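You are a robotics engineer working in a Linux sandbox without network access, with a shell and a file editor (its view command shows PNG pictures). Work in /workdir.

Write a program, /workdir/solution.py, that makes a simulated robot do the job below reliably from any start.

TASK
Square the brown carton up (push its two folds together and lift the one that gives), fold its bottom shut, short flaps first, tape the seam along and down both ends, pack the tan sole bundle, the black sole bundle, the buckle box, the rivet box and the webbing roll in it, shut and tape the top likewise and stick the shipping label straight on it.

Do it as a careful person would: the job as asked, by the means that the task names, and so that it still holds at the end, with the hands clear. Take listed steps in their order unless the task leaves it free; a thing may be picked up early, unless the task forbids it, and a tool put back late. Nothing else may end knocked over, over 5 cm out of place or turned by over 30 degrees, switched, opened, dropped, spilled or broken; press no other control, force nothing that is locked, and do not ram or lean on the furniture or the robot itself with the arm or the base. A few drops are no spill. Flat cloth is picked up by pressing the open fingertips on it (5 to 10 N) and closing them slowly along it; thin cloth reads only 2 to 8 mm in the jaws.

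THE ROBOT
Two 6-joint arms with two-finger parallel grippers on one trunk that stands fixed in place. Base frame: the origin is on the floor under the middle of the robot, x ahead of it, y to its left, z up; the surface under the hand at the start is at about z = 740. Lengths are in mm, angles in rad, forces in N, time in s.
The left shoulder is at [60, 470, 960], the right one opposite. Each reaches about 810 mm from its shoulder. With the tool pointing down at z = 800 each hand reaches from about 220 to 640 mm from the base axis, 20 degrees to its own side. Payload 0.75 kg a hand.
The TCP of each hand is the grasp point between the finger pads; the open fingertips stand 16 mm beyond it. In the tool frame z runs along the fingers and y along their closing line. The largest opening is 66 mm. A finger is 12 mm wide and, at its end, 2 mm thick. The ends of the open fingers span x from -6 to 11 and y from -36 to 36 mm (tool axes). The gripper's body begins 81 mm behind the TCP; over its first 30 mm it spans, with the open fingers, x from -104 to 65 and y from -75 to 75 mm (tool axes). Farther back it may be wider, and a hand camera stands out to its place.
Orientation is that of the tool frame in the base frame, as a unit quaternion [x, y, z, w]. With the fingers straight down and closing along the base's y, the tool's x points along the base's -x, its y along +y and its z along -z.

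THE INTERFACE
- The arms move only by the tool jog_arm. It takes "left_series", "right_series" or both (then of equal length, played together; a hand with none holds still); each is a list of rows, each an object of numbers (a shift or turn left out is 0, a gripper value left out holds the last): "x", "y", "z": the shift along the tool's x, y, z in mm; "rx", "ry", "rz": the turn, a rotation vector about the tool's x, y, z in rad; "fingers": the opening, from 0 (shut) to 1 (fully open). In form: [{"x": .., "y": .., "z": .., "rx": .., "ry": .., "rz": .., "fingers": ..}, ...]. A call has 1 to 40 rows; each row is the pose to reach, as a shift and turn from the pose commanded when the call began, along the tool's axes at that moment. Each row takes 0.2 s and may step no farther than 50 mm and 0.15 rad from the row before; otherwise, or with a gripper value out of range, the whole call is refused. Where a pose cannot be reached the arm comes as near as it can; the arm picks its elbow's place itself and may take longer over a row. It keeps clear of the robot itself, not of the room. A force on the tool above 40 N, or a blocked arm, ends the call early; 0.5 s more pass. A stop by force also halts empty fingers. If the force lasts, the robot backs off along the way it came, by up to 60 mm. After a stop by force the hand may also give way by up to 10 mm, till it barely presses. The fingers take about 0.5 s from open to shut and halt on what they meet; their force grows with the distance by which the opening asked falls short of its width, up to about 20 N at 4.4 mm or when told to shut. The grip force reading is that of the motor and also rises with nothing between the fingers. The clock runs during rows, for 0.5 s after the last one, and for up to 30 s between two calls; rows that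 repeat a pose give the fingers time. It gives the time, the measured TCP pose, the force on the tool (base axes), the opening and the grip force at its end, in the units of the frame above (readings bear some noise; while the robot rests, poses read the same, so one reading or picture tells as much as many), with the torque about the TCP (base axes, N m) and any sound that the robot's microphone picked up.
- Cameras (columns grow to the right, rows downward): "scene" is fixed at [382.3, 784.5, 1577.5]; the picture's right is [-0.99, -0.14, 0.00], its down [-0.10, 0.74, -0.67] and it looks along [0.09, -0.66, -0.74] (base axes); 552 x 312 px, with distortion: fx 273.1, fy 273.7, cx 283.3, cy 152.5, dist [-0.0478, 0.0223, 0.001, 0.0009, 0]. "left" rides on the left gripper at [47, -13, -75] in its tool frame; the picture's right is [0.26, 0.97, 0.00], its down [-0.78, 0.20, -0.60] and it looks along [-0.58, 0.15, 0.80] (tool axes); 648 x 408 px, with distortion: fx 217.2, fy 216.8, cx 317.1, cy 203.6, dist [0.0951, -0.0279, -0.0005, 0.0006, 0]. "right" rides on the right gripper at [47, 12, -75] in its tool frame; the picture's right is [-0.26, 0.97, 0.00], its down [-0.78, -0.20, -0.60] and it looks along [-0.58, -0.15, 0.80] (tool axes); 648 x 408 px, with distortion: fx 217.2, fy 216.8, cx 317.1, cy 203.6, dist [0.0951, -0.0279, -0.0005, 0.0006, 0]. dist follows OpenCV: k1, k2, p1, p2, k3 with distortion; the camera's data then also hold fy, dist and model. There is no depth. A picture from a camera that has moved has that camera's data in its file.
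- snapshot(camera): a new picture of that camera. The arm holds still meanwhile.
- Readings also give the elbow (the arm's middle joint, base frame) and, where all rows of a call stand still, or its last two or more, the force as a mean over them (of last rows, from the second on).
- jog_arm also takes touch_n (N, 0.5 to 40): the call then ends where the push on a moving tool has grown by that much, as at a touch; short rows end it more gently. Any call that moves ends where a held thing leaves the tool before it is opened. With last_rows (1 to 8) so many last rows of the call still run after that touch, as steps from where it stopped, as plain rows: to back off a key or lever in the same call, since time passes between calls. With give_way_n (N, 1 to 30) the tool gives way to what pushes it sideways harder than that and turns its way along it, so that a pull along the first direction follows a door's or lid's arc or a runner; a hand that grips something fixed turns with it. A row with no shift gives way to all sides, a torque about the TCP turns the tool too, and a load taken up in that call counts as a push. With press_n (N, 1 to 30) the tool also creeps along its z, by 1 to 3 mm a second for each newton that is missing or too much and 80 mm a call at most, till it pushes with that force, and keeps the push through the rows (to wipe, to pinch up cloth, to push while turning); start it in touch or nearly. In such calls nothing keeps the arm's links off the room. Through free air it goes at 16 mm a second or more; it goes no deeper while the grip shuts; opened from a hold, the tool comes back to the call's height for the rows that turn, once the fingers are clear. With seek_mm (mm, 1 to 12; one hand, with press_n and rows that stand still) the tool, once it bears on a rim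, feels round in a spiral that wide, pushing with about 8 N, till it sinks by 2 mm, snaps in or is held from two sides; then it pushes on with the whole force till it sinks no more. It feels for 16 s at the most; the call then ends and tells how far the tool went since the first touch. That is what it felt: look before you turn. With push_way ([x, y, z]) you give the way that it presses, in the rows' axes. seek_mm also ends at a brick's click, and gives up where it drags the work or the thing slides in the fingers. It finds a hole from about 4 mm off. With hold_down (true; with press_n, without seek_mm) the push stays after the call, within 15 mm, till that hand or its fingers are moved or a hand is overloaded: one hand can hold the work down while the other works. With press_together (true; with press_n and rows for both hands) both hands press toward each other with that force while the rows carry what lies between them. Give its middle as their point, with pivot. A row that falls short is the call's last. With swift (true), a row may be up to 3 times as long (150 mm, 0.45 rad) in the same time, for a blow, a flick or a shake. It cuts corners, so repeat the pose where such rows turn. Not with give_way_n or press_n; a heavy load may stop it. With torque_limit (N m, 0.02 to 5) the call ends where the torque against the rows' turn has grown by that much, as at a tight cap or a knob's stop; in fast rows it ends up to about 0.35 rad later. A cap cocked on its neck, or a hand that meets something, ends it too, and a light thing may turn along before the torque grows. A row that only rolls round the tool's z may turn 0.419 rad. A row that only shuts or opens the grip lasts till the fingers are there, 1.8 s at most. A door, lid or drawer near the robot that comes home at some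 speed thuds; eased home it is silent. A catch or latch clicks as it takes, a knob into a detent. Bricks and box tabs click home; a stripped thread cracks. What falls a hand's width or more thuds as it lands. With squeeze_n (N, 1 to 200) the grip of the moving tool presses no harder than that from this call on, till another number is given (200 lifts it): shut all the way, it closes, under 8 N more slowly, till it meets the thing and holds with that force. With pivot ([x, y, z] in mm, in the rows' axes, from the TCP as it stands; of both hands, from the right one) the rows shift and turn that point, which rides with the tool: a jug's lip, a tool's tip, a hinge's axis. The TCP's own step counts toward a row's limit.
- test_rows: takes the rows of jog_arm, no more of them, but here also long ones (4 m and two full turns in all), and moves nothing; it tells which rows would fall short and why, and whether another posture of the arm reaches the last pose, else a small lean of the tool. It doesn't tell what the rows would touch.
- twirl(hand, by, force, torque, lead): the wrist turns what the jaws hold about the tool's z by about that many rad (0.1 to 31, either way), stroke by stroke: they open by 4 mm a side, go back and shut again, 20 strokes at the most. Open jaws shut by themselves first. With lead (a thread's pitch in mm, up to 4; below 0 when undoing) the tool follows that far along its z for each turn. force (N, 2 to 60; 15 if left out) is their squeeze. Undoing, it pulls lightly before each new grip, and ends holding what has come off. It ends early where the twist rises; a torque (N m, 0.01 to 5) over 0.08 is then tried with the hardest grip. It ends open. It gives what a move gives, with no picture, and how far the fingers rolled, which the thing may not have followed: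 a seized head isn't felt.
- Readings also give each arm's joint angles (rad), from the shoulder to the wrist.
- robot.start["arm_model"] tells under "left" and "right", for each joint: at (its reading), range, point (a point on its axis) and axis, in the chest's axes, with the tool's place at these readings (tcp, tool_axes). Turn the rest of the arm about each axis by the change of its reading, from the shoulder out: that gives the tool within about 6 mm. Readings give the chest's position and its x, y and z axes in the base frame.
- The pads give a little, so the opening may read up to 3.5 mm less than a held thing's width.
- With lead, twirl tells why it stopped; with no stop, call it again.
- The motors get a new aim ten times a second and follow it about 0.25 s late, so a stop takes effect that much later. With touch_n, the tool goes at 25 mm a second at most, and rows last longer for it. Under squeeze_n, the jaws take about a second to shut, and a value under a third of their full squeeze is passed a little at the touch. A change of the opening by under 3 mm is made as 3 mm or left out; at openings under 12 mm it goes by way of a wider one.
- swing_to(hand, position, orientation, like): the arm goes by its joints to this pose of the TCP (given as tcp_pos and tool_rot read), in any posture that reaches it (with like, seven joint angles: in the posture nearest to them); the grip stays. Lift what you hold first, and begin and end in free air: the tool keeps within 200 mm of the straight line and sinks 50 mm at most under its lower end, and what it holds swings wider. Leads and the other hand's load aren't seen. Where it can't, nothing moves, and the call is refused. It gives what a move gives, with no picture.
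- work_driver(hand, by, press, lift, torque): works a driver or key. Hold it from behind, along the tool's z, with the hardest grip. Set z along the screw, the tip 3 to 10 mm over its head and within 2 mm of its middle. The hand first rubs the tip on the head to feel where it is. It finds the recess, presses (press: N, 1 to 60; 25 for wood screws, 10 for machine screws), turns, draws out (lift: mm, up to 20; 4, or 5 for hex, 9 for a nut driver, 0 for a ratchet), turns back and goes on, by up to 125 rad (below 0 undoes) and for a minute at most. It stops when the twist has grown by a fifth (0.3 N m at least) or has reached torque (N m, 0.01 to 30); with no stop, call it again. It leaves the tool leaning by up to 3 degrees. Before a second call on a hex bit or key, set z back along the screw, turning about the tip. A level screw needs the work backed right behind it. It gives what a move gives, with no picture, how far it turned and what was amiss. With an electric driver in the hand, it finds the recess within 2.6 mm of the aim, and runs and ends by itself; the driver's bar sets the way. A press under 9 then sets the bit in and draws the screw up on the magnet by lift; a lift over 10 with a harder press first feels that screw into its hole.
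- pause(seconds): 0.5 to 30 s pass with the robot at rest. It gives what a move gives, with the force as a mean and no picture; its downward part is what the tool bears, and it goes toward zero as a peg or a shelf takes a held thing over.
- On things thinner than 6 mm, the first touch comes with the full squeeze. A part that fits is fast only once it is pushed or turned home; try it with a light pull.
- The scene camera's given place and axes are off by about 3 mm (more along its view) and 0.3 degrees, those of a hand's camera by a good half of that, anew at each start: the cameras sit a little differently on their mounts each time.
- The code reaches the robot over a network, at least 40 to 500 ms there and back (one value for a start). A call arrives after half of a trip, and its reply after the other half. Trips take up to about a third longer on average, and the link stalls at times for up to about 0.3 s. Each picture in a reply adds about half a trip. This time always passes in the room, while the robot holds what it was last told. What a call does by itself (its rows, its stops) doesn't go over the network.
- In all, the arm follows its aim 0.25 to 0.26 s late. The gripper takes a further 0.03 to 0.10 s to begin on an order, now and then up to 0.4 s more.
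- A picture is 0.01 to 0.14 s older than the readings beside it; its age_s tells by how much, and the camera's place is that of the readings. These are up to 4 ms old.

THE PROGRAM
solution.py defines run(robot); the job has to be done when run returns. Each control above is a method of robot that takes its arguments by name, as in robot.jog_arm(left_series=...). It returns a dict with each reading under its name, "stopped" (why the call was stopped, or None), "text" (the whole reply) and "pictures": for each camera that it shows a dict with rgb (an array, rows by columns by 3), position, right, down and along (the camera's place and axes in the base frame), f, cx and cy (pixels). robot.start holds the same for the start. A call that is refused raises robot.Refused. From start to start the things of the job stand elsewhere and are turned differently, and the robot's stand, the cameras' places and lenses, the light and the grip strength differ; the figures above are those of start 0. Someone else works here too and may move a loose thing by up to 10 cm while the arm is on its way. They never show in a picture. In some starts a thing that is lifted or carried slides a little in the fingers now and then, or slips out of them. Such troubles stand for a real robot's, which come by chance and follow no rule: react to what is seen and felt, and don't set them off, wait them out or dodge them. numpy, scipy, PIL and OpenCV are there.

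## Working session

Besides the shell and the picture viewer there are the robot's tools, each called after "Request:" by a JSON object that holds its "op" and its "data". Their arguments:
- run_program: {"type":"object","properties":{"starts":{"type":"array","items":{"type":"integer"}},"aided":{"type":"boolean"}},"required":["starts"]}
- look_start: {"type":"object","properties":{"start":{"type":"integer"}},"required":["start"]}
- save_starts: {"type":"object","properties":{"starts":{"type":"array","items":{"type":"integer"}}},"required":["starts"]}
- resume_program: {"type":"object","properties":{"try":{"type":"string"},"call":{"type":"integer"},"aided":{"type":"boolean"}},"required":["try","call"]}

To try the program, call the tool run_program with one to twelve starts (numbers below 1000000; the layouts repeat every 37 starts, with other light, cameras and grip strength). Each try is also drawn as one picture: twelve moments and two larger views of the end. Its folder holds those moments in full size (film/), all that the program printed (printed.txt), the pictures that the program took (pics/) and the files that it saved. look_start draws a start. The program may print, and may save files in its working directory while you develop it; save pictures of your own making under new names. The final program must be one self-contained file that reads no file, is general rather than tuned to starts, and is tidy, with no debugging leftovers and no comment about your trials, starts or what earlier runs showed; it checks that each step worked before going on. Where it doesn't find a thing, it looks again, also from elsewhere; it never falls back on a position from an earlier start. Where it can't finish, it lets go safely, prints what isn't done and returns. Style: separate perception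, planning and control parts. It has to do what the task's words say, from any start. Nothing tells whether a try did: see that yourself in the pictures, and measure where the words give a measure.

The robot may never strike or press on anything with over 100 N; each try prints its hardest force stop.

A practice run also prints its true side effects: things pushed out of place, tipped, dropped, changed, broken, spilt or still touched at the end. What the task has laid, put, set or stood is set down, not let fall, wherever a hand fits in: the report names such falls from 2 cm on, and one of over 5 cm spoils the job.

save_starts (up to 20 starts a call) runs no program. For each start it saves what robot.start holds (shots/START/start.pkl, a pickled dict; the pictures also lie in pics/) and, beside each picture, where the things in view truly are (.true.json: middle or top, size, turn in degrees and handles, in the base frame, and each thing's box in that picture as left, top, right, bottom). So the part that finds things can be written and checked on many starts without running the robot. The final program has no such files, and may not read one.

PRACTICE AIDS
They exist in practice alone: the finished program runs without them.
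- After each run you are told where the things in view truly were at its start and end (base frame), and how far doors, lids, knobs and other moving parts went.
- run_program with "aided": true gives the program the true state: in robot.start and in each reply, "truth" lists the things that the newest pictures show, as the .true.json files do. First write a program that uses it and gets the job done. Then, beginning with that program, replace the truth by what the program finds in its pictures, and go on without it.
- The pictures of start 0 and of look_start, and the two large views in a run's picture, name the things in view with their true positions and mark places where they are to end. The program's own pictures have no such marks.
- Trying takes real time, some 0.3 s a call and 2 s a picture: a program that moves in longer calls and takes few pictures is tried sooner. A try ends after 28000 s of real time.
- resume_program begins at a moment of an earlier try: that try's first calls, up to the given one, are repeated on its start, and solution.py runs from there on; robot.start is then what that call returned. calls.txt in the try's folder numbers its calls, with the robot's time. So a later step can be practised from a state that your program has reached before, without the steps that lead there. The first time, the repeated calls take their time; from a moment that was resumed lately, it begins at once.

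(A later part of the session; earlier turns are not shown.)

```bash
cd /workdir; cat src/control.py src/job.py src/dev.py
```

```text
# ======================================================================
# Control: soft arms made to follow poses
# ======================================================================

FRICTION_BAND = vec(0.005, 0.010, 0.008, 0.003, 0.0023, 0.005)
SAG = np.array([[0, 0, 0, 0], [0.0165, 0.010, 0.0024, 0], [0, 0.0098, 0.0022, 0],
                [0, 0, 0.009, 0], [0, 0, 0.005, 0], [0, 0, 0, 0]])
COMPLIANCE = vec(0.0105, 0.0035, 0.003, 0.022, 0.0125, 0.012)
ROW_TIME, ROW_SHIFT, ROW_TURN = 0.2, 32.0, 0.10


class Arm:
    """One arm: turns wanted tool poses into commands that allow for sag and joint friction."""

    def __init__(self, side, reading):
        self.side = side
        self.offset = np.zeros(6)
        self.bias = np.zeros(6)
        self.way = np.zeros(6)
        self.push = np.zeros(3)
        self.push_at = vec(0, 0, TIP)
        self.weight, self.weight_at = 0.0, np.zeros(3)
        self.read(reading)
        self.rejoin()

    def read(self, reading):
        self.q = np.delete(reading[self.side + '_joint angles'], 2)
        self.force = np.array(reading[self.side + '_wrist_force'])
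        self.width = reading[self.side + '_grip_width']

    def sag(self, q):
        """How far the joints yield to gravity, to the load and to the push that the hand is to give."""
        axes, points, links = joint_axes(self.side, q)
        torque = (np.cross(axes, place(links[3], self.push_at) - points) @ self.push
                  + np.cross(axes, place(links[3], self.weight_at) - points)[:, 2] * self.weight) / 1000
        return (SAG * gravity_levers(self.side, q)).sum(1) - COMPLIANCE * torque

    @property
    def pose(self):
        """Where the tool is believed to be."""
        return forward(self.side, self.q + self.offset)

    @property
    def lag(self):
        """How far the fingertips are from where they were sent."""
        return tip_of(self.pose) - tip_of(self.goal)

    def rejoin(self, commanded_here=False):
        """Take the present place as the goal, as after a stop."""
        self.goal, self.q_goal = self.pose, self.q.copy()
        self.command = forward(self.side, self.q if commanded_here else self.aim(self.q))
        self.push = np.zeros(3)

    def aim(self, q):
        """The joint command that brings the readings to q."""
        return q - self.sag(q) + FRICTION_BAND * self.way + self.bias

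    def postures(self, poses):
        """The joint readings to aim for along a list of poses."""
        q, found = self.q_goal + self.offset, []
        for T in poses:
            after = nearest_posture(self.side, T, q)
            if after is None or joint_margin(after) < 0.03 or np.abs(after - q).max() > 0.9:
                raise Trouble(f'the {self.side} arm cannot reach {np.round(T[:3, 3])}')
            q = after
            found.append(q - self.offset)
        return found

    def rows(self, poses, pushes, fingers):
        start, rows = inv(self.command), []
        for T, q, self.push in zip(poses, self.postures(poses), pushes):
            self.way = np.clip(self.way + (q - self.q_goal) / 0.0015, -1, 1)
            self.goal, self.q_goal = T, q
            self.command = forward(self.side, self.aim(q))
            rows.append(dict(zip(('x', 'y', 'z', 'rx', 'ry', 'rz'), as_six(start @ self.command).tolist())))
            if fingers is not None:
                rows[-1]['fingers'] = float(np.clip(fingers / 66.0, 0, 1))
        return rows

    def correct(self, offset):
        """From now on take the joints to stand this much beyond their readings."""
        self.offset = offset
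        self.goal = forward(self.side, self.q_goal + offset)

    def learn(self, gain):
        """Fold the error left after a move through free air into later commands."""
        self.bias += gain * np.clip(self.q_goal - self.q, -0.05, 0.05) * (np.abs(self.way) == 1)
        self.q_goal = self.q.copy()


class Rig:
    """Both arms and the cameras."""

    def __init__(self, robot):
        self.robot = robot
        self.arms = {side: Arm(side, robot.start) for side in SIDE}
        self.eyes = Eyes(self.arms)
        self.reply = robot.start

    def take(self, reply):
        self.reply = reply
        for arm in self.arms.values():
            arm.read(reply)

    def look(self, camera):
        return self.eyes.view(camera, self.robot.snapshot(camera=camera)['pictures'][camera])

    def play(self, tracks, fingers=None, push=None, **options):
        """Run equally long lists of poses, one row each.  Returns why it stopped early, or None.

        `push` gives, for a hand, the force that it is to exert by the last row, or one for each row."""
        fingers = fingers if isinstance(fingers, dict) else dict.fromkeys(tracks, fingers)
        pushes = {}
        for side, track in tracks.items():
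            arm = self.arms[side]
            arm.postures(track)
            wanted = np.array((push or {}).get(side, arm.push), float)
            pushes[side] = wanted if wanted.ndim == 2 else np.linspace(arm.push, wanted, len(track) + 1)[1:]
        for first in range(0, len(next(iter(tracks.values()))), 40):
            series = {side + '_series': self.arms[side].rows(track[first:first + 40], pushes[side][first:],
                                                              fingers.get(side))
                      for side, track in tracks.items()}
            self.take(self.robot.jog_arm(**series, **options))
            stopped = self.reply['stopped'] or ('short of its goal' if 'out of reach' in self.reply['text'] else None)
            if stopped:
                for side in tracks:
                    self.arms[side].rejoin('now the measured one' in self.reply['text'])
                return stopped
        return None

    def move(self, left=None, right=None, speed=160.0, free=False, fingers=None, rows=1, **options):
        """Go through waypoints with one hand or both in step; `free` says that nothing is touched at the end."""
        ways = {side: way if isinstance(way, list) else [way]
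                for side, way in (('left', left), ('right', right)) if way is not None}
        count = max(len(way) for way in ways.values())
        ways = {side: [self.arms[side].goal] + way + way[-1:] * (count - len(way)) for side, way in ways.items()}
        step = min(ROW_SHIFT, speed * ROW_TIME)
        turn = min(ROW_TURN, step / 100)
        tracks = {side: [] for side in ways}
        for k in range(count):
            gaps = [as_six(inv(way[k]) @ way[k + 1]) for way in ways.values()]
            n = max(rows, *(int(np.ceil(max(np.linalg.norm(g[:3]) / step, np.linalg.norm(g[3:]) / turn))) for g in gaps))
            for side, way in ways.items():
                tracks[side] += [between(way[k], way[k + 1], i / n) for i in range(1, n + 1)]
        stopped = self.play(tracks, fingers, **options)
        if free and not stopped:
            for side in ways:
                self.arms[side].learn(0.7)
        return stopped

    def go(self, side, way, **options):
        return self.move(**{side: way}, **options)

    def travel(self, fingers=None, **targets):
        """Go through free air with the joints turning evenly, to the usual posture for each pose."""
        ends = {side: posture(side, T) for side, T in targets.items()}
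        starts = {side: self.arms[side].q_goal + self.arms[side].offset for side in ends}

        def tracks(count):
            return {side: [forward(side, q) for q in np.linspace(starts[side], ends[side], count + 1)] for side in ends}

        steps = np.abs([as_six(inv(A) @ B) for track in tracks(12).values() for A, B in zip(track, track[1:])])
        count = 12 * max(np.linalg.norm(steps[:, :3], axis=1).max() / ROW_SHIFT,
                         np.linalg.norm(steps[:, 3:], axis=1).max() / ROW_TURN)
        stopped = self.play({side: track[1:] for side, track in tracks(int(count) + 1).items()}, fingers,
                            dict.fromkeys(ends, (0, 0, 0)))
        if stopped:
            raise Trouble(f'a hand was stopped on its way: {stopped}')
        for side in ends:
            self.arms[side].learn(0.7)

    def settle(self, *sides):
        """Work off the remaining error of hands that hang free."""
        for _ in range(3):
            late = [side for side in sides if np.linalg.norm(self.arms[side].lag) > 1.5]
            if not late:
                break
            self.move(**{side: self.arms[side].goal for side in late}, free=True)

    def rehearse(self, starts, ends, tolerance=1.0, speed=25.0):
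        """Repeat a short approach through free air, correcting it each time, until it ends at the right height."""
        for _ in range(5):
            self.move(**{side: [starts[side], ends[side]] for side in ends}, speed=speed)
            if all(abs(self.arms[side].lag[2]) < tolerance for side in ends):
                break
            for side in ends:
                self.arms[side].learn(0.9)

    def grip(self, side, width, rows=3, **options):
        self.play({side: [self.arms[side].goal] * rows}, width, **options)
        return self.arms[side].width

    def swing(self, side, T, flipped=False):
        """Go by the joints to a pose in free air, in the chosen wrist posture."""
        arm, found = self.arms[side], inverse(side, T)
        if not found or joint_margin(found[flipped]) < 0.03:
            raise Trouble(f'the {side} arm cannot reach {np.round(T[:3, 3])}')
        q = found[flipped] - arm.offset
        arm.way = np.sign(q - arm.q)
        aim = q - arm.sag(q) + FRICTION_BAND * arm.way
        command = forward(side, aim)
        self.take(self.robot.swing_to(hand=side, position=command[:3, 3].tolist(), like=np.insert(aim, 2, 0).tolist(),
                                      orientation=Rotation.from_matrix(command[:3, :3]).as_quat().tolist()))
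        arm.goal, arm.q_goal, arm.command, arm.bias = T, q, command, np.zeros(6)
        arm.learn(0.7)


def touch_down(rig, sides, depth):
    """Lower the hands until they rest on something; returns the fingertip heights there."""
    start = {s: rig.arms[s].goal for s in sides}
    found, gone = {}, 0.0
    while len(found) < len(sides) and gone < depth:
        gone += 3.0
        rig.move(**{s: shift(z=-gone) @ start[s] for s in sides if s not in found}, speed=20)
        for s in sides:
            if s not in found and rig.arms[s].lag[2] > 3.0:
                found[s] = tip_of(rig.arms[s].pose)[2]
    return found


SURVEY = [(400, 110, 950, 20, -90, -30), (500, 110, 890, 20, -30, -30), (400, 110, 890, 0, -120, 90),
          (350, 230, 890, 40, 0, 0), (500, 350, 950, 40, -30, 120), (350, 350, 890, 40, -150, 30), (380, 400, 1060, 0, 0, 0)]


def leaning(side, x, y, z, tilt=0.0, towards=0.0, yaw=0.0):
    """A pose of the left hand, or its mirror image for the right one; at yaw 0 the camera is on the robot's side."""
    s = SIDE[side]
    return tool((x, s * y, z), (sin(tilt) * cos(towards), s * sin(tilt) * sin(towards), -cos(tilt)), (-cos(yaw), -s * sin(yaw), 0))


def survey(rig):
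    views = [rig.eyes.view(camera, picture) for camera, picture in rig.robot.start['pictures'].items()]
    for left, right in zip((6, 0, 1, 2, 3, 4, 5), (6, 3, 4, 5, 0, 1, 2)):
        rig.move(leaning('left', *SURVEY[left]), leaning('right', *SURVEY[right]), free=True, fingers=66)
        views += [rig.look(camera) for camera in ('left', 'right', 'scene')[:3 if left in (6, 2) else 2]]
    offsets, boards, edge, flat, tally = rig.eyes.calibrate(views)
    for side, arm in rig.arms.items():
        arm.correct(offsets[side])
    return boards, edge, flat, tally


def open_tube(rig, C, slide):
    """Push the two folds together and lift the right one until the tube is open."""
    left, right = rig.arms['left'], rig.arms['right']

    def span():
        return np.linalg.norm(place(left.pose, (0, 33, TIP)) - place(right.pose, (0, -33, TIP)))

    def follow(shears, forces, speed, rows=2):
        for shear, force in zip(shears, forces):
            L, R, way = opening_stage(C, shear, heights, slide)
            if rig.move(L, R, speed=speed, rows=rows, push={'left': -force * way * (1, 1, 0), 'right': force * way}):
                raise Trouble('the carton blocks the hands')

    for heights in ((2, 8.5), (1.5, 10), (1, 7), (3, 8.5)):
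        ready, near = (opening_stage(C, 2, heights, slide, back_off)[:2] for back_off in (13, 5))
        rig.move(*[[shift(z=h) @ T for h in (90, 16)] for T in ready], fingers=66, free=True)
        rig.rehearse({side: shift(z=3) @ T for side, T in zip(SIDE, ready)}, dict(zip(SIDE, near)))
        rig.move(*opening_stage(C, 2, heights, slide)[:2], speed=12)
        follow((2,), (8,), 10, rows=5)
        flat = span()
        if abs(flat - LENGTH - WIDTH) < 8:
            follow((4, 6, 10, 13, 16, 23, 30), (12, 16, 18, 18, 17, 16, 15), 40)
            print('span', flat, span(), ang())
            if flat - 25 < span() < flat - 3:
                break
            follow((16, 10, 2), (12, 10, 4), 40)
        rig.move(*[[T, shift(z=30) @ T] for T in near], speed=40, push={'left': (0, 0, 0), 'right': (0, 0, 0)})
    else:
        raise Trouble('neither fold gives')
    follow((45, 60, 72, 82), (15, 14, 12, 10), 60)
    print('max', ang())
    return heights


import pickle, os, sys, copy
np.set_printoptions(precision=1, suppress=True, linewidth=200)
RESUME = None
class Spy:
    """dev proxy: counts calls, logs replies and state"""
    def __init__(s, robot):
        s.r = robot; s.Refused = robot.Refused; s.start = robot.start; s.n = 0; s.truth = {}; s.log = []; s.rig = None; s.now={}
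        s.see(robot.start, 'start', {})
    def see(s, r, name, kw):
        s.now = {t['name']: t for t in r.get('truth', [])}
        s.truth.update(s.now)
        pics = r.get('pictures', {})
        for c, p in pics.items():
            if not MOCK: cv2.imwrite(f'p{s.n:03d}_{c}.png', np.ascontiguousarray(p['rgb'][:, :, ::-1]))
        e = {k: v for k, v in r.items() if k != 'pictures'}
        e['cams'] = {c: {k: v for k, v in p.items() if k != 'rgb'} for c, p in pics.items()}
        s.log.append(dict(n=s.n, name=name, reply=e, eyes=copy.deepcopy({k: v for k, v in s.rig.eyes.__dict__.items() if k != 'arms'}) if s.rig else None, arms=copy.deepcopy({h: a.__dict__ for h, a in s.rig.arms.items()}) if s.rig else None))
        extra = [l for l in r.get('text', '').split('\n') if not l.startswith(('t:', 'left_', 'right_', 'chest', 'left joints', 'right joints', 'taken'))]
        extra=[l for l in extra if l and not (l.startswith('stops so far') and not r['stopped'])]
        if extra and name != 'start': print(f'   !!{s.n}', ' / '.join(extra)[:230])
    def __getattr__(s, name):
        def call(**kw):
            r = getattr(s.r, name)(**kw); s.n += 1; s.see(r, name, kw); return r
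        return call
def show(*sides, tag=''):
    out = f'{spy.n:3d} {tag}'
    for h in sides:
        a = g.arms[h]
        out += f' {h[0]} tip{tip_of(a.pose).round().astype(int)} lag{a.lag.round().astype(int)} F{a.force.round().astype(int)} w{a.width:.0f}'
    print(out)
def box(tag=''):
    T = spy.now
    print(f'{spy.n:3d} {tag} box:', ' '.join(f"{''.join(w[0] for w in n.split()[2:])}={t['now']:.0f}" for n, t in sorted(T.items()) if 'now' in t),
          (T['brown carton inside']['top'], T['brown carton inside']['yaw']) if 'brown carton inside' in T else '')
def ang(T=None):
    for n, t in (spy.now if T is None else T).items():
        if n.endswith(('left wall', 'right wall')): return t['now']
        if n.endswith('back wall'): return 180 - t['now']
    return -1
def mark(name, **extra):
    state = dict(n=spy.n, rig={k: v for k, v in g.__dict__.items() if k != 'robot'}, truth=spy.truth, now=spy.now, extra=extra)
    state['rig'] = dict(state['rig'], arms={h: a.__dict__ for h, a in g.arms.items()}, reply=None, eyes={k: v for k, v in g.eyes.__dict__.items() if k != 'arms'})
    pickle.dump(state, open(f'mark_{name}.pkl', 'wb')); print(f'== mark {name} at call {spy.n}')
MOCK = False
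def run(robot):
    global g, spy, L, R, S
    spy = Spy(robot); g = Rig(spy); spy.rig = g; S = {}
    if RESUME:
        state = pickle.load(open(f'/workdir/runs/{RESUME[0]}/mark_{RESUME[1]}.pkl', 'rb'))
        for h, d in state['rig'].pop('arms').items(): g.arms[h].__dict__.update(d)
        g.eyes.__dict__.update(state['rig'].pop('eyes'))
        state['rig'].pop('reply'); g.__dict__.update(state['rig'])
        spy.n = state['n']; spy.truth = dict(state['truth'], **({} if MOCK else spy.truth)); S = state['extra']
        if MOCK: spy.now = state.get('now', spy.truth)
        if MOCK: robot.adopt(g)
    L, R = g.arms['left'], g.arms['right']
    try: main()
    except Trouble as e:
        import traceback; print('TROUBLE', e, [f.lineno for f in traceback.extract_tb(sys.exc_info()[2]) if f.name == 'main'], traceback.extract_tb(sys.exc_info()[2])[1].line)
    finally: pickle.dump(spy.log, open('log.pkl', 'wb'))

def tcarton(T=None):
    """true carton frame from truth entries"""
    T = spy.now if T is None else T
    a = ang(T)
    if a < 0: a = spy.__dict__.get('shear', 2.0)
    spy.shear = a
    fl = {(n.split()[3], n.split()[2]): t['now'] for n, t in T.items() if n.endswith('flap')}
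    pl = carton_plates(a, fl); A, B, U, V = [], [], [], []
    ys = dict(front=(0, 1, 0), left=(0, -cos(a), sin(a)), back=(0, -1, 0), right=(0, cos(a), -sin(a)))
    for n, t in T.items():
        w = n.split()
        if n == 'brown carton': A.append(pl['front'].mean(0)); B.append(t['centre'])
        elif n.endswith('wall') and w[0] == 'brown': A.append(pl[w[2]].mean(0)); B.append(t['centre']); U.append((-1, 0, 0)); V.append(t['axis'])
        elif n.endswith('flap'): A.append(pl[w[3], w[2]].mean(0)); B.append(t['centre']); U.append(vec(*ys[w[2]]) * (1 if w[3] == 'bottom' else -1)); V.append(t['axis'])
    if len(A) < 2: return None
    A, B = np.array(A), np.array(B, float)
    M = (B - B.mean(0)).T @ (A - A.mean(0)) + 3000 * np.array(V).T @ np.array(U)
    u, _, vt = np.linalg.svd(M); Rm = u @ np.diag([1, 1, np.linalg.det(u @ vt)]) @ vt
    return frame(Rm, B.mean(0) - Rm @ A.mean(0))

def tbox(legs=True):
    """standing carton from truth"""
    C = tcarton(); a = spy.shear; m = place(C, tube_middle(a)); up = 'bottom' if C[2, 0] < 0 else 'top'
    fl = {n.split()[2]: t['now'] for n, t in spy.truth.items() if n.endswith(up + ' flap')}
    yaw = np.degrees(np.arctan2(C[1, 1], C[0, 1]))
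    if up == 'top': fl = dict(fl, front=fl['back'], back=fl['front']); a = 180 - a
    if abs(wrap(yaw - 70)) > 90: yaw = wrap(yaw + 180); fl = dict(front=fl['back'], back=fl['front'], left=fl['right'], right=fl['left'])
    return Carton(m[0], m[1], yaw, a, up == 'bottom', fl)
def pb(tag=''):
    b = tbox(); C = tcarton(); legs = [round(t['now']) for n, t in sorted(spy.now.items()) if n.endswith(('front top flap', 'back top flap'))]
    print(f'{spy.n:3d} {tag} box {b.x:.0f},{b.y:.0f},{place(C, tube_middle(spy.shear))[2]:.0f} h{b.yaw:.0f} sh{b.shear:.0f} tilt{np.degrees(np.arccos(min(1, abs(C[2, 0])))):.0f}', ' '.join(f'{k[0]}{v:.0f}' for k, v in b.flaps.items()), 'legs', legs)
def gun():
    t = spy.truth['red tape gun']; return level(*t['centre'][:2], t['yaw'], 778) @ shift(141, -50, 0)
```

```bash
cd /workdir; cat src/percept.py
```

```text
# ======================================================================
# Perception: box models fitted to outlines in the pictures
# ======================================================================

TABLE_Z = 740.0
TABLE_COLOUR = vec(134, 172, 139)
CELL = 5.0
GRID = np.dstack(np.meshgrid(np.arange(100, 900, CELL), np.arange(-760, 760, CELL), indexing='ij'))
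WORK_AREA = (np.abs(GRID[..., 0] - 490) < 240) & (np.abs(GRID[..., 1]) < 620)
CUBE = np.array([[x, y, z] for x in (0, 1) for y in (0, 1) for z in (0, 1)], float)
CUBE_EDGES = [(a, b) for a in range(8) for b in range(a) if np.abs(CUBE[a] - CUBE[b]).sum() == 1]


def block(T, low, high):
    """The eight corners of a box that spans from low to high in the frame T."""
    return place(T, np.asarray(low) + CUBE * (np.asarray(high) - np.asarray(low)))


def ramp(value, low, high):
    return np.clip((value - low) / (high - low), 0, 1)


def finger_solids(T, width):
    """The two fingers of a gripper at the tool pose T."""
    solids = []
    for sign in (1, -1):
        section = [(-6, 11, 0, 2, TIP), (-16, 22, 0, 24, -42), (-16, 30, 0, 28, -62), (-16, 30, 0, 28, -72)]
        solids.append(place(T, [(x, sign * (width / 2 + y), z)
                                for x0, x1, y0, y1, z in section for x in (x0, x1) for y in (y0, y1)]))
    return solids


def hand_solids(T, width):
    """Fingers, rail, both cameras and motor housing."""
    return finger_solids(T, width) + [block(T, (-25, -76, -112), (25, 76, -80)), block(T, (25, -35, -125), (66, 35, -72)),
                                      block(T, (-105, -30, -152), (-25, 30, -92)), block(T, (-32, -38, -205), (32, 38, -112))]


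def limb_solids(side, q):
    upper, fore, wrist, _ = chain(side, q)
    return [block(upper, (-75, -50, -60), (45, 50, UPPER_ARM + 35)), block(fore, (-32, -48, -35), (32, 48, FOREARM + 30)),
            block(shift(*shoulder(side)), (-100, -100, -130), (100, 100, 0))]


class View:
    """A picture, its camera, and how strongly each pixel shows each colour."""

    def __init__(self, picture, balance=None):
        self.pose = frame(np.column_stack([picture[k] for k in ('right', 'down', 'along')]), picture['position'])
        self.lens = np.array([[picture['f'], 0, picture['cx']], [0, picture['fy'], picture['cy']], [0, 0, 1]])
        self.dist = np.array(picture['dist'], float)
        self.rgb = picture['rgb'].astype(np.float32)
        self.shape = self.rgb.shape[:2]
        self.hidden = np.zeros(self.shape, np.uint8)
        self.balance = self.table_balance() if balance is None else balance
        self.rgb *= self.balance.astype(np.float32)
        soft = np.log(cv2.GaussianBlur(self.rgb, (0, 0), 0.7) + 6)
        self.r, self.b, self.light = soft[..., 0] - soft[..., 1], soft[..., 2] - soft[..., 1], soft[..., 1]
        self.maps = {}

    def table_balance(self):
        """Channel gains that give the green table top its usual colour."""
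        colours = self.from_above(self.rgb)[0][WORK_AREA]
        red, green, blue = colours.T
        table = (green > 1.1 * red) & (green > 1.08 * blue) & (green < 1.5 * red) & (green > 60)
        return TABLE_COLOUR / np.median(colours[table], axis=0) if table.sum() > 200 else np.ones(3)

    def colour(self, name):
        if name not in self.maps:
            self.maps[name] = COLOURS[name](self.r, self.b, self.light).astype(np.float32)
        return self.maps[name]

    def project(self, points, pose=None):
        """Pixels of points, and which of them lie within the lens's field."""
        local = place(inv(self.pose if pose is None else pose), points)
        x, y = (local[:, :2] / np.maximum(local[:, 2:], 1.0)).T
        radius = np.hypot(x, y)
        ahead = (local[:, 2] > 5) & (radius < 1.85)
        r2 = np.minimum(radius, 1.85) ** 2
        k1, k2, p1, p2, k3 = self.dist
        gain = 1 + r2 * (k1 + r2 * (k2 + r2 * k3))
        u = x * gain + ahead * (2 * p1 * x * y + p2 * (r2 + 2 * x * x))
        v = y * gain + ahead * (p1 * (r2 + 2 * y * y) + 2 * p2 * x * y)
        return np.column_stack([u, v]) * self.lens.diagonal()[:2] + self.lens[:2, 2], ahead

    def rays(self, pixels):
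        flat = cv2.undistortPointsIter(np.array(pixels, float).reshape(-1, 1, 2), self.lens, self.dist, None, None,
                                       (cv2.TERM_CRITERIA_COUNT, 25, 0))[:, 0]
        return np.column_stack([flat, np.ones(len(flat))]) @ self.pose[:3, :3].T

    def at_height(self, pixels, z):
        rays = self.rays(pixels)
        return self.pose[:3, 3] + rays * ((z - self.pose[2, 3]) / np.minimum(rays[:, 2], -1e-3))[:, None]

    def sample(self, image, pixels, outside=0):
        """Interpolated image values at a two-dimensional array of pixels."""
        pixels = np.clip(pixels, -50, 2000).astype(np.float32)
        return cv2.remap(image, pixels[..., 0], pixels[..., 1], cv2.INTER_LINEAR, borderValue=outside)

    def from_above(self, image, z=TABLE_Z, grid=GRID):
        """An image resampled on a level grid, and where that grid is seen."""
        pixels, ahead = self.project(np.dstack([grid, np.full(grid.shape[:2], z)]).reshape(-1, 3))
        pixels = np.where(ahead[:, None], pixels, -50).reshape(grid.shape)
        return self.sample(image, pixels), self.sample(self.hidden, pixels, 1) == 0

    def paint(self, image, solid, value):
        """Fill the outline of a convex solid."""
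        pairs = CUBE_EDGES if len(solid) == 8 else [(a, b) for a in range(len(solid)) for b in range(a)]
        a, b = solid[np.array(pairs).T]
        points = (a + (b - a) * np.linspace(0, 1, 7)[:, None, None]).reshape(-1, 3)
        points = points[place(inv(self.pose), points)[:, 2] > 5]
        if len(points) > 2:
            pixels = np.clip(self.project(points)[0], -3000, 3000)
            cv2.fillConvexPoly(image, cv2.convexHull(np.round(pixels * 8).astype(np.int32)), value, shift=3)

    def hide(self, solids, margin=3):
        mask = np.zeros(self.shape, np.uint8)
        for solid in solids:
            self.paint(mask, solid, 1)
        self.hidden |= cv2.dilate(mask, np.ones((2 * margin + 1,) * 2, np.uint8))

    def outline(self, solids, spacing=7.0):
        """Points on the joint outline of some boxes, as weights of their corners, with outward normals."""
        corners = np.concatenate(solids)
        ends = np.array([(8 * k + a, 8 * k + b) for k in range(len(solids)) for a, b in CUBE_EDGES])
        pixels = np.clip(self.project(corners)[0], -200, 900)
        counts = np.clip(np.linalg.norm(pixels[ends[:, 0]] - pixels[ends[:, 1]], axis=1) // spacing, 0, 40).astype(int)
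        pairs = np.repeat(ends, counts, axis=0)
        if not len(pairs):
            return pairs, np.zeros(0), np.zeros((0, 2))
        share = np.concatenate([(np.arange(n) + 0.5) / n for n in counts if n])
        (here, ahead), (on, _) = (self.project(along_edges(corners, pairs, share + d)) for d in (0, 0.002))
        normal = (on - here)[:, ::-1] * [1, -1]
        normal /= np.linalg.norm(normal, axis=1, keepdims=True) + 1e-9
        covered = np.zeros(self.shape, np.uint8)
        for solid in solids:
            self.paint(covered, solid, 255)
        sides = self.sample(covered, here[:, None] + normal[:, None] * vec(-2, 2)[:, None]).astype(float)
        normal *= np.sign(sides[:, 0] - sides[:, 1])[:, None]
        keep = (ahead & (np.abs(sides[:, 0] - sides[:, 1]) > 200)
                & (self.sample(self.hidden, here[:, None], 1)[:, 0] == 0))
        outermost = keep.copy()
        for k in np.flatnonzero(keep):
            gap = (here[keep] - here[k])
            outward = gap @ normal[k]
            beside = np.abs(gap @ (normal[k, ::-1] * [1, -1])) < spacing
            outermost[k] = not np.any(beside & (outward > 0.05) & (outward < 4) & (normal[keep] @ normal[k] > 0.99)
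                                      & np.any(pairs[keep] != pairs[k], axis=1))
        return pairs[outermost], share[outermost], normal[outermost]

    def find_steps(self, colour, pixels, normal, reach):
        """Where the colour ends along each normal, and whether that step is clear."""
        side = max(3, min(int(reach) // 2, 8))
        steps = np.arange(-reach - side, reach + side + 1)
        line = pixels[:, None] + normal[:, None] * steps[:, None]
        seen = self.sample(self.hidden, line, 1) == 0
        level = np.cumsum(np.pad((self.sample(self.colour(colour), line) - 0.5) * seen, ((0, 0), (1, 0))), axis=1)
        cut = np.arange(side, len(steps) - side + 1)
        contrast = (2 * level[:, cut] - level[:, cut - side] - level[:, cut + side]) / side
        best = (contrast - 0.25 * ((steps[cut] - 0.5) / reach) ** 2).argmax(axis=1)
        rough = pixels + normal * (steps[cut][best] - 0.5)[:, None]
        strip = self.sample(self.rgb, rough[:, None] + normal[:, None] * np.arange(-3, 3.1, 0.5)[:, None])
        inner, outer = strip[:, :2].mean(axis=1), strip[:, -2:].mean(axis=1)
        step = inner - outer
        mix = np.einsum('nkc,nc->nk', strip[:, 2:-2] - outer[:, None], step) / ((step ** 2).sum(axis=1)[:, None] + 1)
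        fine = np.clip((np.clip(mix, -0.2, 1.2) - 0.5).sum(axis=1) * 0.5, -1.5, 1.5)
        return rough + normal * fine[:, None], contrast[np.arange(len(best)), best] > 0.6


COLOURS = {
    'card': lambda r, b, light: ramp(r - b, 0.16, 0.3) * ramp(r, -0.06, 0.03) * ramp(r, 0.55, 0.42),
    'board': lambda r, b, light: 1 - ramp(np.minimum(-r, -b), 0.04, 0.13),
    'table': lambda r, b, light: ramp(np.minimum(-r, -b), 0.04, 0.13),
}


def along_edges(corners, pairs, share):
    return corners[pairs[:, 0]] + (corners[pairs[:, 1]] - corners[pairs[:, 0]]) * share[:, None]


def fit(views, model, guess, spread, reaches, cameras=None):
    """Adjust parameters until the model's outlines lie on the colour steps in the views.

    `model(p)` lists (colour, boxes); `cameras(p)`, if given, lists the views' poses.  Returns the
    parameters and, for each view and part, how many outline points were looked at and how many agree."""
    guess = np.array(guess, float)
    p = guess.copy()
    for reach in reaches:
        parts, marks = model(p), []
        for v, view in enumerate(views):
            view.pose = cameras(p)[v] if cameras else view.pose
            for k, (colour, solids) in enumerate(parts):
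                pairs, share, normal = view.outline(solids)
                if len(pairs):
                    pixels = view.project(along_edges(np.concatenate(solids), pairs, share))[0]
                    found, clear = view.find_steps(colour, pixels, normal, reach)
                    marks.append((v, k, len(pairs), pairs[clear], share[clear], normal[clear], found[clear]))

        def misses(p):
            corners = [np.concatenate(solids) for _, solids in model(p)]
            poses = cameras(p) if cameras else [None] * len(views)
            return [((views[v].project(along_edges(corners[k], pairs, share), poses[v])[0] - found) * normal).sum(axis=1)
                    for v, k, _, pairs, share, normal, found in marks] + [np.zeros(0)]

        for _ in range(2):
            miss = np.concatenate(misses(p))
            slopes = np.column_stack([(np.concatenate(misses(p + d)) - miss) * 100 for d in np.diag(spread) / 100])
            move, scale = np.zeros(len(p)), max(0.7, reach / 6)
            for _ in range(8):
                weight = 0.2 / (1 + ((miss + slopes @ move) / scale) ** 2) ** 2 / scale ** 2
                move = -np.linalg.solve(slopes.T @ (slopes * weight[:, None]) + np.eye(len(p)),
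                                        slopes.T @ (weight * miss) + (p - guess) / spread)
            p = p + move * spread
    tally = np.zeros((len(views), len(parts), 2))
    for (v, k, count, *_), miss in zip(marks, misses(p)):
        tally[v, k] = count, (np.abs(miss) < 1.5).sum()
    for v, view in enumerate(views):
        view.pose = cameras(p)[v] if cameras else view.pose
    return p, tally


# The carton's frame: origin under the middle of its front wall's outside; x from the bottom to the top
# opening, y along that wall towards the fold it shares with the left wall, z into the tube.
CARD, LENGTH, WIDTH, HEIGHT, FLAP = 3.5, 220.0, 160.0, 101.0, 80.0


def wall_frames(shear):
    """For each wall a frame on the middle of its inner face (y along it, z into the tube) and its span."""
    side = vec(0, -WIDTH * cos(shear), WIDTH * sin(shear))
    return {'front': (shift(z=CARD), LENGTH),
            'left': (shift(*(side / 2 + vec(0, LENGTH / 2, CARD))) @ rx(180 - shear), WIDTH),
            'back': (shift(*(side + vec(0, 0, CARD))) @ rx(180), LENGTH),
            'right': (shift(*(side / 2 + vec(0, -LENGTH / 2, CARD))) @ rx(-shear), WIDTH)}


def carton_plates(shear, flaps=None):
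    """Walls and flaps by name; shear is 90 for a square tube, a flap's angle is 90 when it is shut."""
    plates = {}
    for name, (T, span) in wall_frames(shear).items():
        half = HEIGHT / 2 - (CARD if span == WIDTH else 0)
        plates[name] = block(T, (-half, -span / 2, -CARD), (half, span / 2, 0))
        for end in ('bottom', 'top'):
            hinge = crease(shear, end, name) @ ry((flaps or {}).get((end, name), 0.0))
            plates[end, name] = block(hinge, (-CARD / 2, 2 - span / 2, 0), (CARD / 2, span / 2 - 2, FLAP))
    return plates


def crease(shear, end, name):
    """A frame on the middle of a flap's crease: x towards the inside of the carton, z along the upright flap."""
    T, span = wall_frames(shear)[name]
    sign = -1 if end == 'bottom' else 1
    half = HEIGHT / 2 - (CARD if span == WIDTH else 0)
    return T @ shift(sign * half, 0, -CARD / 2) @ frame(np.column_stack([(0, 0, 1), (0, -sign, 0), (sign, 0, 0)]), 0)


def level(x, y, yaw, z=TABLE_Z):
    return shift(x, y, z) @ rz(yaw)


def evidence(views, colour, z=TABLE_Z, grid=GRID):
    """On a level grid: towards 1 where the views show the colour, towards -1 where not, 0 where unseen."""
    votes, count = np.zeros(grid.shape[:2]), np.zeros(grid.shape[:2])
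    for view in views:
        value, seen = view.from_above(view.colour(colour), z, grid)
        votes += (2 * value - 1) * seen
        count += seen
    return (votes / (count + 0.3)).astype(np.float32)


def within(middle, size, grid=GRID):
    """The grid cells inside a rectangle."""
    local = (grid - middle[:2]) @ rz(middle[2])[:2, :2]
    return np.all(np.abs(local) < np.asarray(size) / 2, axis=-1)


def best_rectangle(votes, size, allowed=True, rim=20.0, yaws=range(-90, 90, 4), grid=GRID):
    """The place (x, y, yaw) where a rectangle is best filled and its rim is not, and a score up to 1."""
    cell = grid[1, 0, 0] - grid[0, 0, 0]
    half = np.array(size) / 2
    span = np.ceil((np.linalg.norm(half) + rim) / cell)
    x, y = np.mgrid[-span:span + 1, -span:span + 1] * cell
    best = (-1.0, None)
    for yaw in yaws:
        beyond = np.maximum(np.abs(x * cos(yaw) + y * sin(yaw)) - half[0], np.abs(y * cos(yaw) - x * sin(yaw)) - half[1])
        inside, outside = beyond < 0, (beyond >= 0) & (beyond < rim)
        kernel = (inside / inside.sum() - outside / outside.sum()).astype(np.float32) / 2
        score = np.where(allowed, cv2.filter2D(votes, -1, kernel, borderType=cv2.BORDER_CONSTANT), -1)
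        at = np.unravel_index(score.argmax(), score.shape)
        best = max(best, (float(score[at]), np.r_[grid[at], yaw]), key=lambda found: found[0])
    return best[1], best[0]


FLAT = carton_plates(2.0)
FLAT_SIZE = (HEIGHT + 2 * FLAP, LENGTH + WIDTH)
BOARD_SIZES = {'right': (300.0, 240.0), 'left': (340.0, 280.0)}


def flat_solids(middle):
    return [place(level(*middle) @ shift(y=WIDTH / 2), plate) for plate in FLAT.values()]


def board_solid(side, middle):
    half = np.array(BOARD_SIZES[side]) / 2
    return block(level(*middle), (*-half, 0), (*half, 9))


def slot_depth(views, middle):
    """How dark the slots between the upper flaps are, if the flat carton lies this way round."""
    depths = []
    for sign in (1, -1):
        x, y = np.meshgrid(sign * np.arange(62, 120, 4.0), np.arange(16, 45, 1.0), indexing='ij')
        grid = place(level(*middle), np.dstack([x, y, 0 * x]))[..., :2]
        for view in views:
            light, seen = view.from_above(view.light, TABLE_Z + 12, grid)
            if seen.all():
                profile = light.mean(axis=0)
                depths.append(np.median(profile) - profile[8:-8].min())
    return np.mean(depths) if depths else 0.0


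def right_way_round(views, middle):
    """The flat carton's middle and yaw, with the bottom flaps towards its -x."""
    x, y, yaw = middle
    return max((vec(x, y, wrap(yaw + turn)) for turn in (0, 180)), key=lambda way: slot_depth(views, way))


class Eyes:
    """Makes views out of pictures, allowing for the joints' and the cameras' errors."""

    JOINT_SPREAD = vec(0.35, 0.3, 0.35, 0.9, 1.3, 4.0)
    MOUNT_SPREAD = vec(1.6, 1.6, 1.6, 0.2, 0.2, 0.2)
    SCENE_SPREAD = vec(3.0, 3.0, 5.0, 0.35, 0.35, 0.35)

    def __init__(self, arms):
        self.arms = arms
        self.mounts = {camera: np.zeros(6) for camera in ('left', 'right', 'scene')}
        self.balances = {}

    def view(self, camera, picture):
        view = View(picture, self.balances.get(camera))
        view.camera, view.read_pose = camera, view.pose
        view.joints = {side: arm.q.copy() for side, arm in self.arms.items()}
        for side, arm in self.arms.items():
            if side == camera:
                view.hide(finger_solids(forward(side, arm.q), arm.width))
        view.pose = self.true_pose(view, {side: arm.offset for side, arm in self.arms.items()}, self.mounts)
        for side, arm in self.arms.items():
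            if side != camera:
                view.hide(hand_solids(arm.pose, arm.width) + limb_solids(side, arm.q))
        return view

    @staticmethod
    def true_pose(view, offsets, mounts):
        mount = mounts[view.camera]
        pose = view.read_pose @ nudge(np.r_[mount[:3], np.radians(mount[3:])])
        if view.camera in SIDE:
            q = view.joints[view.camera]
            pose = forward(view.camera, q + offsets[view.camera]) @ inv(forward(view.camera, q)) @ pose
        return pose

    def wrist_rolls(self, views):
        """The roll error of each wrist that makes all views agree best about where the table shows."""
        offsets = {side: np.zeros(6) for side in SIDE}

        def votes(view):
            view.pose = self.true_pose(view, offsets, self.mounts)
            return evidence([view], 'table')[WORK_AREA]

        fixed = 2 * sum(votes(view) for view in views if view.camera == 'scene')
        for side in SIDE:
            def agreement(roll):
                offsets[side][5] = np.radians(roll)
                own = [votes(view) for view in views if view.camera == side]
                return np.sum((fixed + sum(own)) ** 2 - sum(v ** 2 for v in own))
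            agreement(max(np.arange(-12, 12.1, 1.5), key=agreement))
        return offsets

    def calibrate(self, views):
        """Find the boards, the table's edge and the flat carton, and from them the errors of joints and cameras."""
        rolls = self.wrist_rolls(views)
        card, table = evidence(views, 'card', TABLE_Z + 10), evidence(views, 'table')
        middle, score = best_rectangle(card, FLAT_SIZE, WORK_AREA)
        if score < 0.45:
            raise Trouble('the flat carton is not to be seen')
        table[within(middle, np.add(FLAT_SIZE, 16))] = 1
        boards = [best_rectangle(-table, size, WORK_AREA & (SIDE[side] * (GRID[..., 1] - middle[1]) > 150))[0]
                  for side, size in BOARD_SIZES.items()]
        rise = np.convolve(table[:, np.abs(GRID[0, :, 1]) < 550].mean(axis=1), vec(1, 1, 1, -1, -1, -1), 'same')
        edge = GRID[5 + rise[5:60].argmax(), 0, 0]
        middle = right_way_round(views, middle)

        def errors(p):
            return ({'left': np.radians(p[11:17]), 'right': np.radians(p[17:23])},
                    {'left': p[23:29], 'right': p[29:35], 'scene': p[35:41]})

        def model(p):
            return [('board', flat_solids(p[:3])), ('board', [board_solid('right', p[3:6])]),
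                    ('board', [board_solid('left', p[6:9])]),
                    ('table', [block(level(p[9], 0, p[10]), (0, -500, -0.1), (12, 500, 0))])]

        guess = np.r_[middle, *boards, edge, 0, np.degrees(np.r_[rolls['left'], rolls['right']]), np.zeros(18)]
        spread = np.r_[[20, 20, 6] * 3, 20, 3, self.JOINT_SPREAD, self.JOINT_SPREAD,
                       self.MOUNT_SPREAD, self.MOUNT_SPREAD, self.SCENE_SPREAD]
        p, tally = fit(views, model, guess, spread, (20, 14, 8, 4, 3), lambda p: [self.true_pose(v, *errors(p)) for v in views])
        for side in SIDE:
            looked, agreed = tally[[view.camera == side for view in views], :3].sum(axis=(0, 1))
            if agreed < max(120, 0.5 * looked):
                raise Trouble(f'the {side} camera does not agree with the other ones')
        offsets, self.mounts = errors(p)
        for camera in self.mounts:
            self.balances[camera] = np.median([view.balance for view in views if view.camera == camera], axis=0)
        return offsets, {'right': p[3:6], 'left': p[6:9]}, level(p[9], 0, p[10]), right_way_round(views, p[:3]), tally


def tube_middle(shear):
    return vec(0, -WIDTH / 2 * cos(shear), CARD + WIDTH / 2 * sin(shear))


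class Carton:
    """The carton standing on the table, on its open lower flaps or on its shut ones.

    The yaw is the heading of its long walls towards the left end; `flaps` are the angles of the upper flaps."""

    def __init__(self, x, y, yaw, shear=90.0, legs=True, flaps=None):
        self.x, self.y, self.yaw, self.shear, self.legs = x, y, yaw, shear, legs
        self.flaps = {**dict.fromkeys(('front', 'left', 'back', 'right'), 0.0), **(flaps or {})}
        self.rim = level(x, y, yaw, TABLE_Z + HEIGHT + (FLAP if legs else CARD / 2))
        self.frame = self.rim @ shift(z=-HEIGHT / 2) @ rz(-90) @ ry(90) @ shift(*-tube_middle(shear))

    def changed(self, flaps=None, **others):
        now = {name: getattr(self, name) for name in ('x', 'y', 'yaw', 'shear', 'legs')}
        return Carton(**{**now, **others}, flaps={**self.flaps, **(flaps or {})})

    def crease(self, name):
        return self.frame @ crease(self.shear, 'bottom', name)

    def solids(self, without=()):
        """Walls and flaps, but for the named upper flaps."""
        angles = {('bottom', name): angle for name, angle in self.flaps.items()}
        return [place(self.frame, plate) for key, plate in carton_plates(self.shear, angles).items()
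                if not (key[0] == 'bottom' and key[1] in without or key[0] == 'top' and not self.legs)]
```

```bash
cd /workdir; for r in 033 034 037 038 041 042 044; do echo "#### $r"; awk '/^RESUME *= *\(/{f=1} f' runs/${r}_start1/solution.py | tail -n +1 | awk 'BEGIN{p=0} /^def main|^RESUME/{p=1} p' | head -70; done
```

```text
#### 033
RESUME=('032_start1','held')
def main():
    C=S['C']@shift(y=-0.95*160*(1-cos(82))+9)
    def notch(a,dz=0,dy=0): return C@hook('right',(-10,-110-160*cos(a)+dy,3.5+160*sin(a)+dz),20)
    def at(a,v,h,left=None,**k):
        g.move(left=left,right=notch(a),speed=50,rows=3,push={'right':(0,h,-v),'left':(0,0,0)},**k); show('right',tag=f'{a} ang {ang()} C {tcarton()[:3,3].round()}')
    L0=L.goal
    g.move(right=notch(88),rows=3,push={'right':(0,7,-20)}); show('left','right',tag=f'{ang()}')
    at(96,20,6,shift(y=30,z=5)@L0); at(106,16,4,shift(y=80,z=30)@L0); at(118,12,3,shift(y=130,z=90)@L0); at(134,11,2); spy.pause(seconds=5); print(ang())
    at(115,8,1); at(95,6,1); at(75,4,1); at(60,2,0); at(48,0,0)
    g.move(right=[notch(48,15,-10),notch(48,90,-10)],free=True); g.look('scene'); box(); mark('open')
#### 034
RESUME=('033_start1','open')
def main():
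    C=tcarton(); C=level(*C[:2,3],heading(C)); a=ang(); mid=tube_middle(a)
    u=vec(cos(25),sin(25),0)
    G=tool((-130.5+42,mid[1],5.25+160*sin(a)),u,(sin(25),-cos(25),0))
    g.move(leaning('left',350,300,1000),shift(z=60)@R.goal,free=True)
    pre=C@G@shift(z=-60)
    g.move(right=[shift(z=130)@pre,pre],fingers=40,free=True); g.settle('right'); show('right'); g.look('right')
    g.move(right=C@G,speed=60,free=True); g.settle('right'); print(g.grip('right',0,rows=5)); show('right'); box()
    M=shift(*mid); A=C@M; B=standing(430,10,40,a)@M; H=inv(M)@G
    up=shift(z=190+740-A[2,3])@A
    way=[up@H]+[frame((rz(-50*k)@A@ry(97*k))[:3,:3],up[:3,3]*(1-k)+k*(B[:3,3]+(0,0,45)))@H for k in (.25,.5,.75,1)]
    for T in way:
        g.move(right=T,speed=120,free=True); T=tcarton(); print(spy.n,'axis',T[:3,0].round(2),place(T,mid).round(),ang(),R.width)
    box(); g.look('scene')
    g.move(right=shift(z=-40)@R.goal,speed=50); T=tcarton(); print('axis',T[:3,0].round(2),place(T,mid).round()); box()
    g.move(right=B@H,speed=30); T=tcarton(); print('axis',T[:3,0].round(2),place(T,mid).round()); box(); show('right')
    g.grip('right',30); g.move(right=R.goal@shift(z=-70),free=True); g.look('scene'); T=tcarton(); print('axis',T[:3,0].round(2),place(T,mid).round(),T[:3,1]); box(); mark('stood')
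#### 037
RESUME=('034_start1','stood')
def main():
    C=tcarton() if not MOCK else standing(397,-2,40,80.6); a=ang()
    G=crease(a,'bottom','front')@tool((0,0,45),(0,-sin(20),-cos(20)),(0,-1,0))
    print((C@G)[:3,2],(C@G)[:3,0])
    g.move(left=C@G@shift(z=-60),right=leaning('right',330,300,1060),fingers={'left':40,'right':66},free=True); g.settle('left'); show('left')
    g.move(left=C@G,speed=80,free=True); g.settle('left'); print(g.grip('left',0)); show('left')
    B=standing(410,0,90,a); up=shift(z=15)
    g.move(left=[up@C@G,up@B@G],speed=100,free=True); box(); g.move(left=B@G,speed=40); g.grip('left',30)
    g.move(left=[L.goal@shift(z=-55),leaning('left',400,200,1050)],free=True); g.look('scene'); box(); mark('y')
    C=tcarton() if not MOCK else B
    H={s:C@crease(a,'bottom',s) for s in SIDE}
    def at(x,z,t=10): return {s:H[s]@tool((x,0,z),(sin(t),0,-cos(t)),(-1,0,0)) for s in SIDE}
    def arc(a,r=55): return at(r*sin(a)-10*cos(a),r*cos(a)+3*sin(a))
    g.move(**at(-35,95),fingers=30,free=True); g.move(**at(-35,55),free=True); g.settle('left','right'); g.look('scene'); box()
    for k in (0,20,45,70,90):
        g.move(**arc(k),speed=80); show('left','right'); box()
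    g.look('scene')
    g.move(**at(40,95),speed=80); box('rel90')
    spy.pause(seconds=10); box('10s')
    g.look('right'); g.look('scene'); mark('short')
#### 038
RESUME=('037_start1','y')
def fold(s,o):
    C=tcarton(); a=ang(); k=SIDE[s]
    F=C@crease(a,'bottom','front'); y=-k*np.sign(F[1,1])
    G=F@tool((0,60*y,50),(0,-y*sin(35),-cos(35)),(0,y,0))
    H=C@crease(a,'bottom',s); H90=C@shift(*(tube_middle(a)-tube_middle(90))*(0,0,0))@crease(90,'bottom',s); n=-np.sign(H[0,1])
    def at(H,x,b,z,t=15): return H@tool((x,n*(80-b),z),(sin(t),0,-cos(t)),(0,-n,0))
    def arc(th,b,r=55): return at(H90,r*sin(th)-4*cos(th),b,r*cos(th)+2*sin(th))
    g.travel(**{o:G@shift(z=-60),s:at(H,-30,22,100)},fingers={o:40,s:0}); g.settle(o,s)
    g.move(**{o:G,s:at(H,-30,22,55)},speed=80,free=True); g.settle(o,s); print(g.grip(o,0)); box(); g.look('scene')
    for th,b in ((5,22),(15,22),(25,22),(45,28),(70,40),(90,50)):
        g.go(s,arc(th,b),speed=60); show(s,tag=str(th)); box()
    for th in (100,110,120):
        g.go(s,arc(60,50),speed=60); box('rel')
        g.go(s,[arc(85,50),arc(th,55)],speed=60); show(s,tag=str(th)); box()
    g.go(s,arc(60,50),speed=60); box('rel'); spy.pause(seconds=10); box('10s'); g.look('scene')
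    g.grip(o,30)
    g.move(**{o:G@shift(z=-60),s:at(H,30,50,110)},free=True); box()
def main():
    fold('right','left'); mark('r')
#### 041
RESUME=('039_start1','r2')
def hold(C,a,o):
    F=C@crease(a,'bottom','front'); y=SIDE[o]*np.sign(F[1,1])
    return F,tool((0,60*y,50),(0,-y*sin(35),-cos(35)),(0,y,0))
def main():
    g.grip('left',30); g.move(left=L.goal@shift(z=-60),right=shift(z=60)@R.goal,free=True); g.look('scene')
    s,o='left','right'
    C=tcarton(); a=ang(); F,G=hold(C,a,o)
    H=C@crease(a,'bottom',s); n=-np.sign(H[0,1])
    def at(x,z,b=70,t=15): return H@tool((x,n*(80-b),z),(sin(t),0,-cos(t)),(0,-n,0))
    def arc(th,b,r=55): return at(r*sin(th)-4*cos(th),r*cos(th)+2*sin(th),b)
    g.travel(**{o:F@G@shift(z=-60),s:at(-30,100,22)},fingers={o:40,s:0}); g.settle(o,s)
    g.move(**{o:F@G,s:at(-30,55,22)},speed=80,free=True); g.settle(o,s); print(g.grip(o,0)); g.look('scene'); box()
    g.go(s,[arc(th,b) for th,b in ((5,22),(15,22),(25,22),(45,28),(70,40),(90,55))]+[at(38,-30)],speed=60); box('in'); spy.pause(seconds=3)
    g.go(s,[arc(90,70),at(40,60),at(0,130)],speed=80); box('rel'); mark('both')
    for th in (10,20,30,40):
        g.go(o,F@ry(th)@G,speed=60,push={o:(0,0,-4)}); show(o,tag=str(th)); box()
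    g.look('scene'); g.look('left')
#### 042
RESUME=('041_start1','both')
def main():
    g.look('scene'); C=tcarton(); a=ang()
    F=C@crease(a,'bottom','front'); G=inv(F)@R.pose
    B=standing(410,65,90,90)
    g.move(right=[shift(z=8)@R.goal,shift(z=8)@B@inv(C)@R.pose,B@inv(C)@R.pose],speed=80); g.look('scene'); box()
    C=B if MOCK else tcarton(); a=ang(); F=C@crease(a,"bottom","front"); m=place(C,tube_middle(a)); print(m)
    def at(z): return tool((m[0]+10,m[1],918+z),(sin(5),0,-cos(5)),(1,0,0))
    g.travel(left=at(60),fingers=56); g.move(left=at(35),free=True); g.settle('left')
    for z in (15,5,-5,-12,-18):
        g.move(left=at(z),speed=40); show('left',tag=str(z)); box()
    g.look('left')
    for th in (10,25,45):
        g.move(right=F@ry(th)@G,speed=60); show('right',tag=str(th)); box()
    g.look('scene')
    g.move(left=[at(40),shift(y=40)@at(85)],fingers=40,speed=60); box('out')
    g.move(right=F@ry(60)@G,speed=60); box('60'); g.move(right=F@ry(40)@G,speed=60); g.grip('right',20); box('rel')
    g.move(right=R.goal@shift(z=-50),free=True); g.look('scene'); box(); mark('lock')
#### 044
RESUME=('042_start1','lock')
def main():
    g.travel(left=leaning('left',350,330,1050),fingers=0); g.look('scene')
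    b=tbox(); to=b.changed(x=400,y=30,yaw=40); D=to.frame@inv(b.frame); up=shift(z=8)
    P=choose('right',([G@shift(z=-60),G,up@D@G] for G in flap_grips(b,'back',(-60,-30,30,60))),[b.solids(['back'])]*2+[[]],40)
    g.travel(right=shift(z=30)@P[0],fingers=40); g.move(right=P[0],free=True); g.move(right=P[1],speed=80,free=True); g.settle('right'); print(g.grip('right',0))
    g.move(right=[up@P[1],P[2],D@P[1]],speed=100); g.look('scene'); pb()
    b=to if MOCK else tbox(); F=b.crease('front'); al=place(inv(F),tip_of(R.pose))[1]*.7
    pts=[place(F,p) for p in ((-10,al,110),on_flap(15,60,al),on_flap(45,58,al),on_flap(70,55,al),on_flap(92,55,al))]
    P=choose('left',([shift(*p)@rz(b.yaw)@T for p in pts] for T in pointings((15,30,45))),b.solids(['front','left','right'])+hand_boxes(R.pose,3),0,30)
    g.travel(left=P[0]); g.move(left=P[1],free=True); g.move(left=P[2:4],speed=60); pb(); g.move(left=P[4],speed=60,push={'left':(0,0,-8)}); pb(); show('left')
    g.grip('right',30); g.move(right=R.goal@shift(z=-60),free=True); pb()
    b=to if MOCK else tbox(); F=b.crease('back'); al=place(inv(F),tip_of(L.pose))[1]
    pts=[place(F,p) for p in ((-25,al,110),(-25,al,60),on_flap(15,60,al),on_flap(45,58,al),on_flap(70,55,al),on_flap(92,50,al))]
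    P=choose('right',([shift(*p)@rz(b.yaw)@T for p in pts] for T in pointings((15,30,45,60))),b.solids(['front','back','left','right'])+hand_boxes(L.pose,0),0,30)
    g.travel(right=P[0],fingers=0); g.move(right=P[1],free=True)
    for T in P[2:]: g.move(right=T,speed=60); pb()
    g.move(right=P[-1],push={'right':(0,0,-6)}); spy.pause(seconds=3); pb(); show('left','right')
    g.move(left=shift(z=70)@L.goal,right=shift(z=70)@R.goal,push={'left':(0,0,0),'right':(0,0,0)},free=True); g.look('scene'); pb(); mark('long')
```

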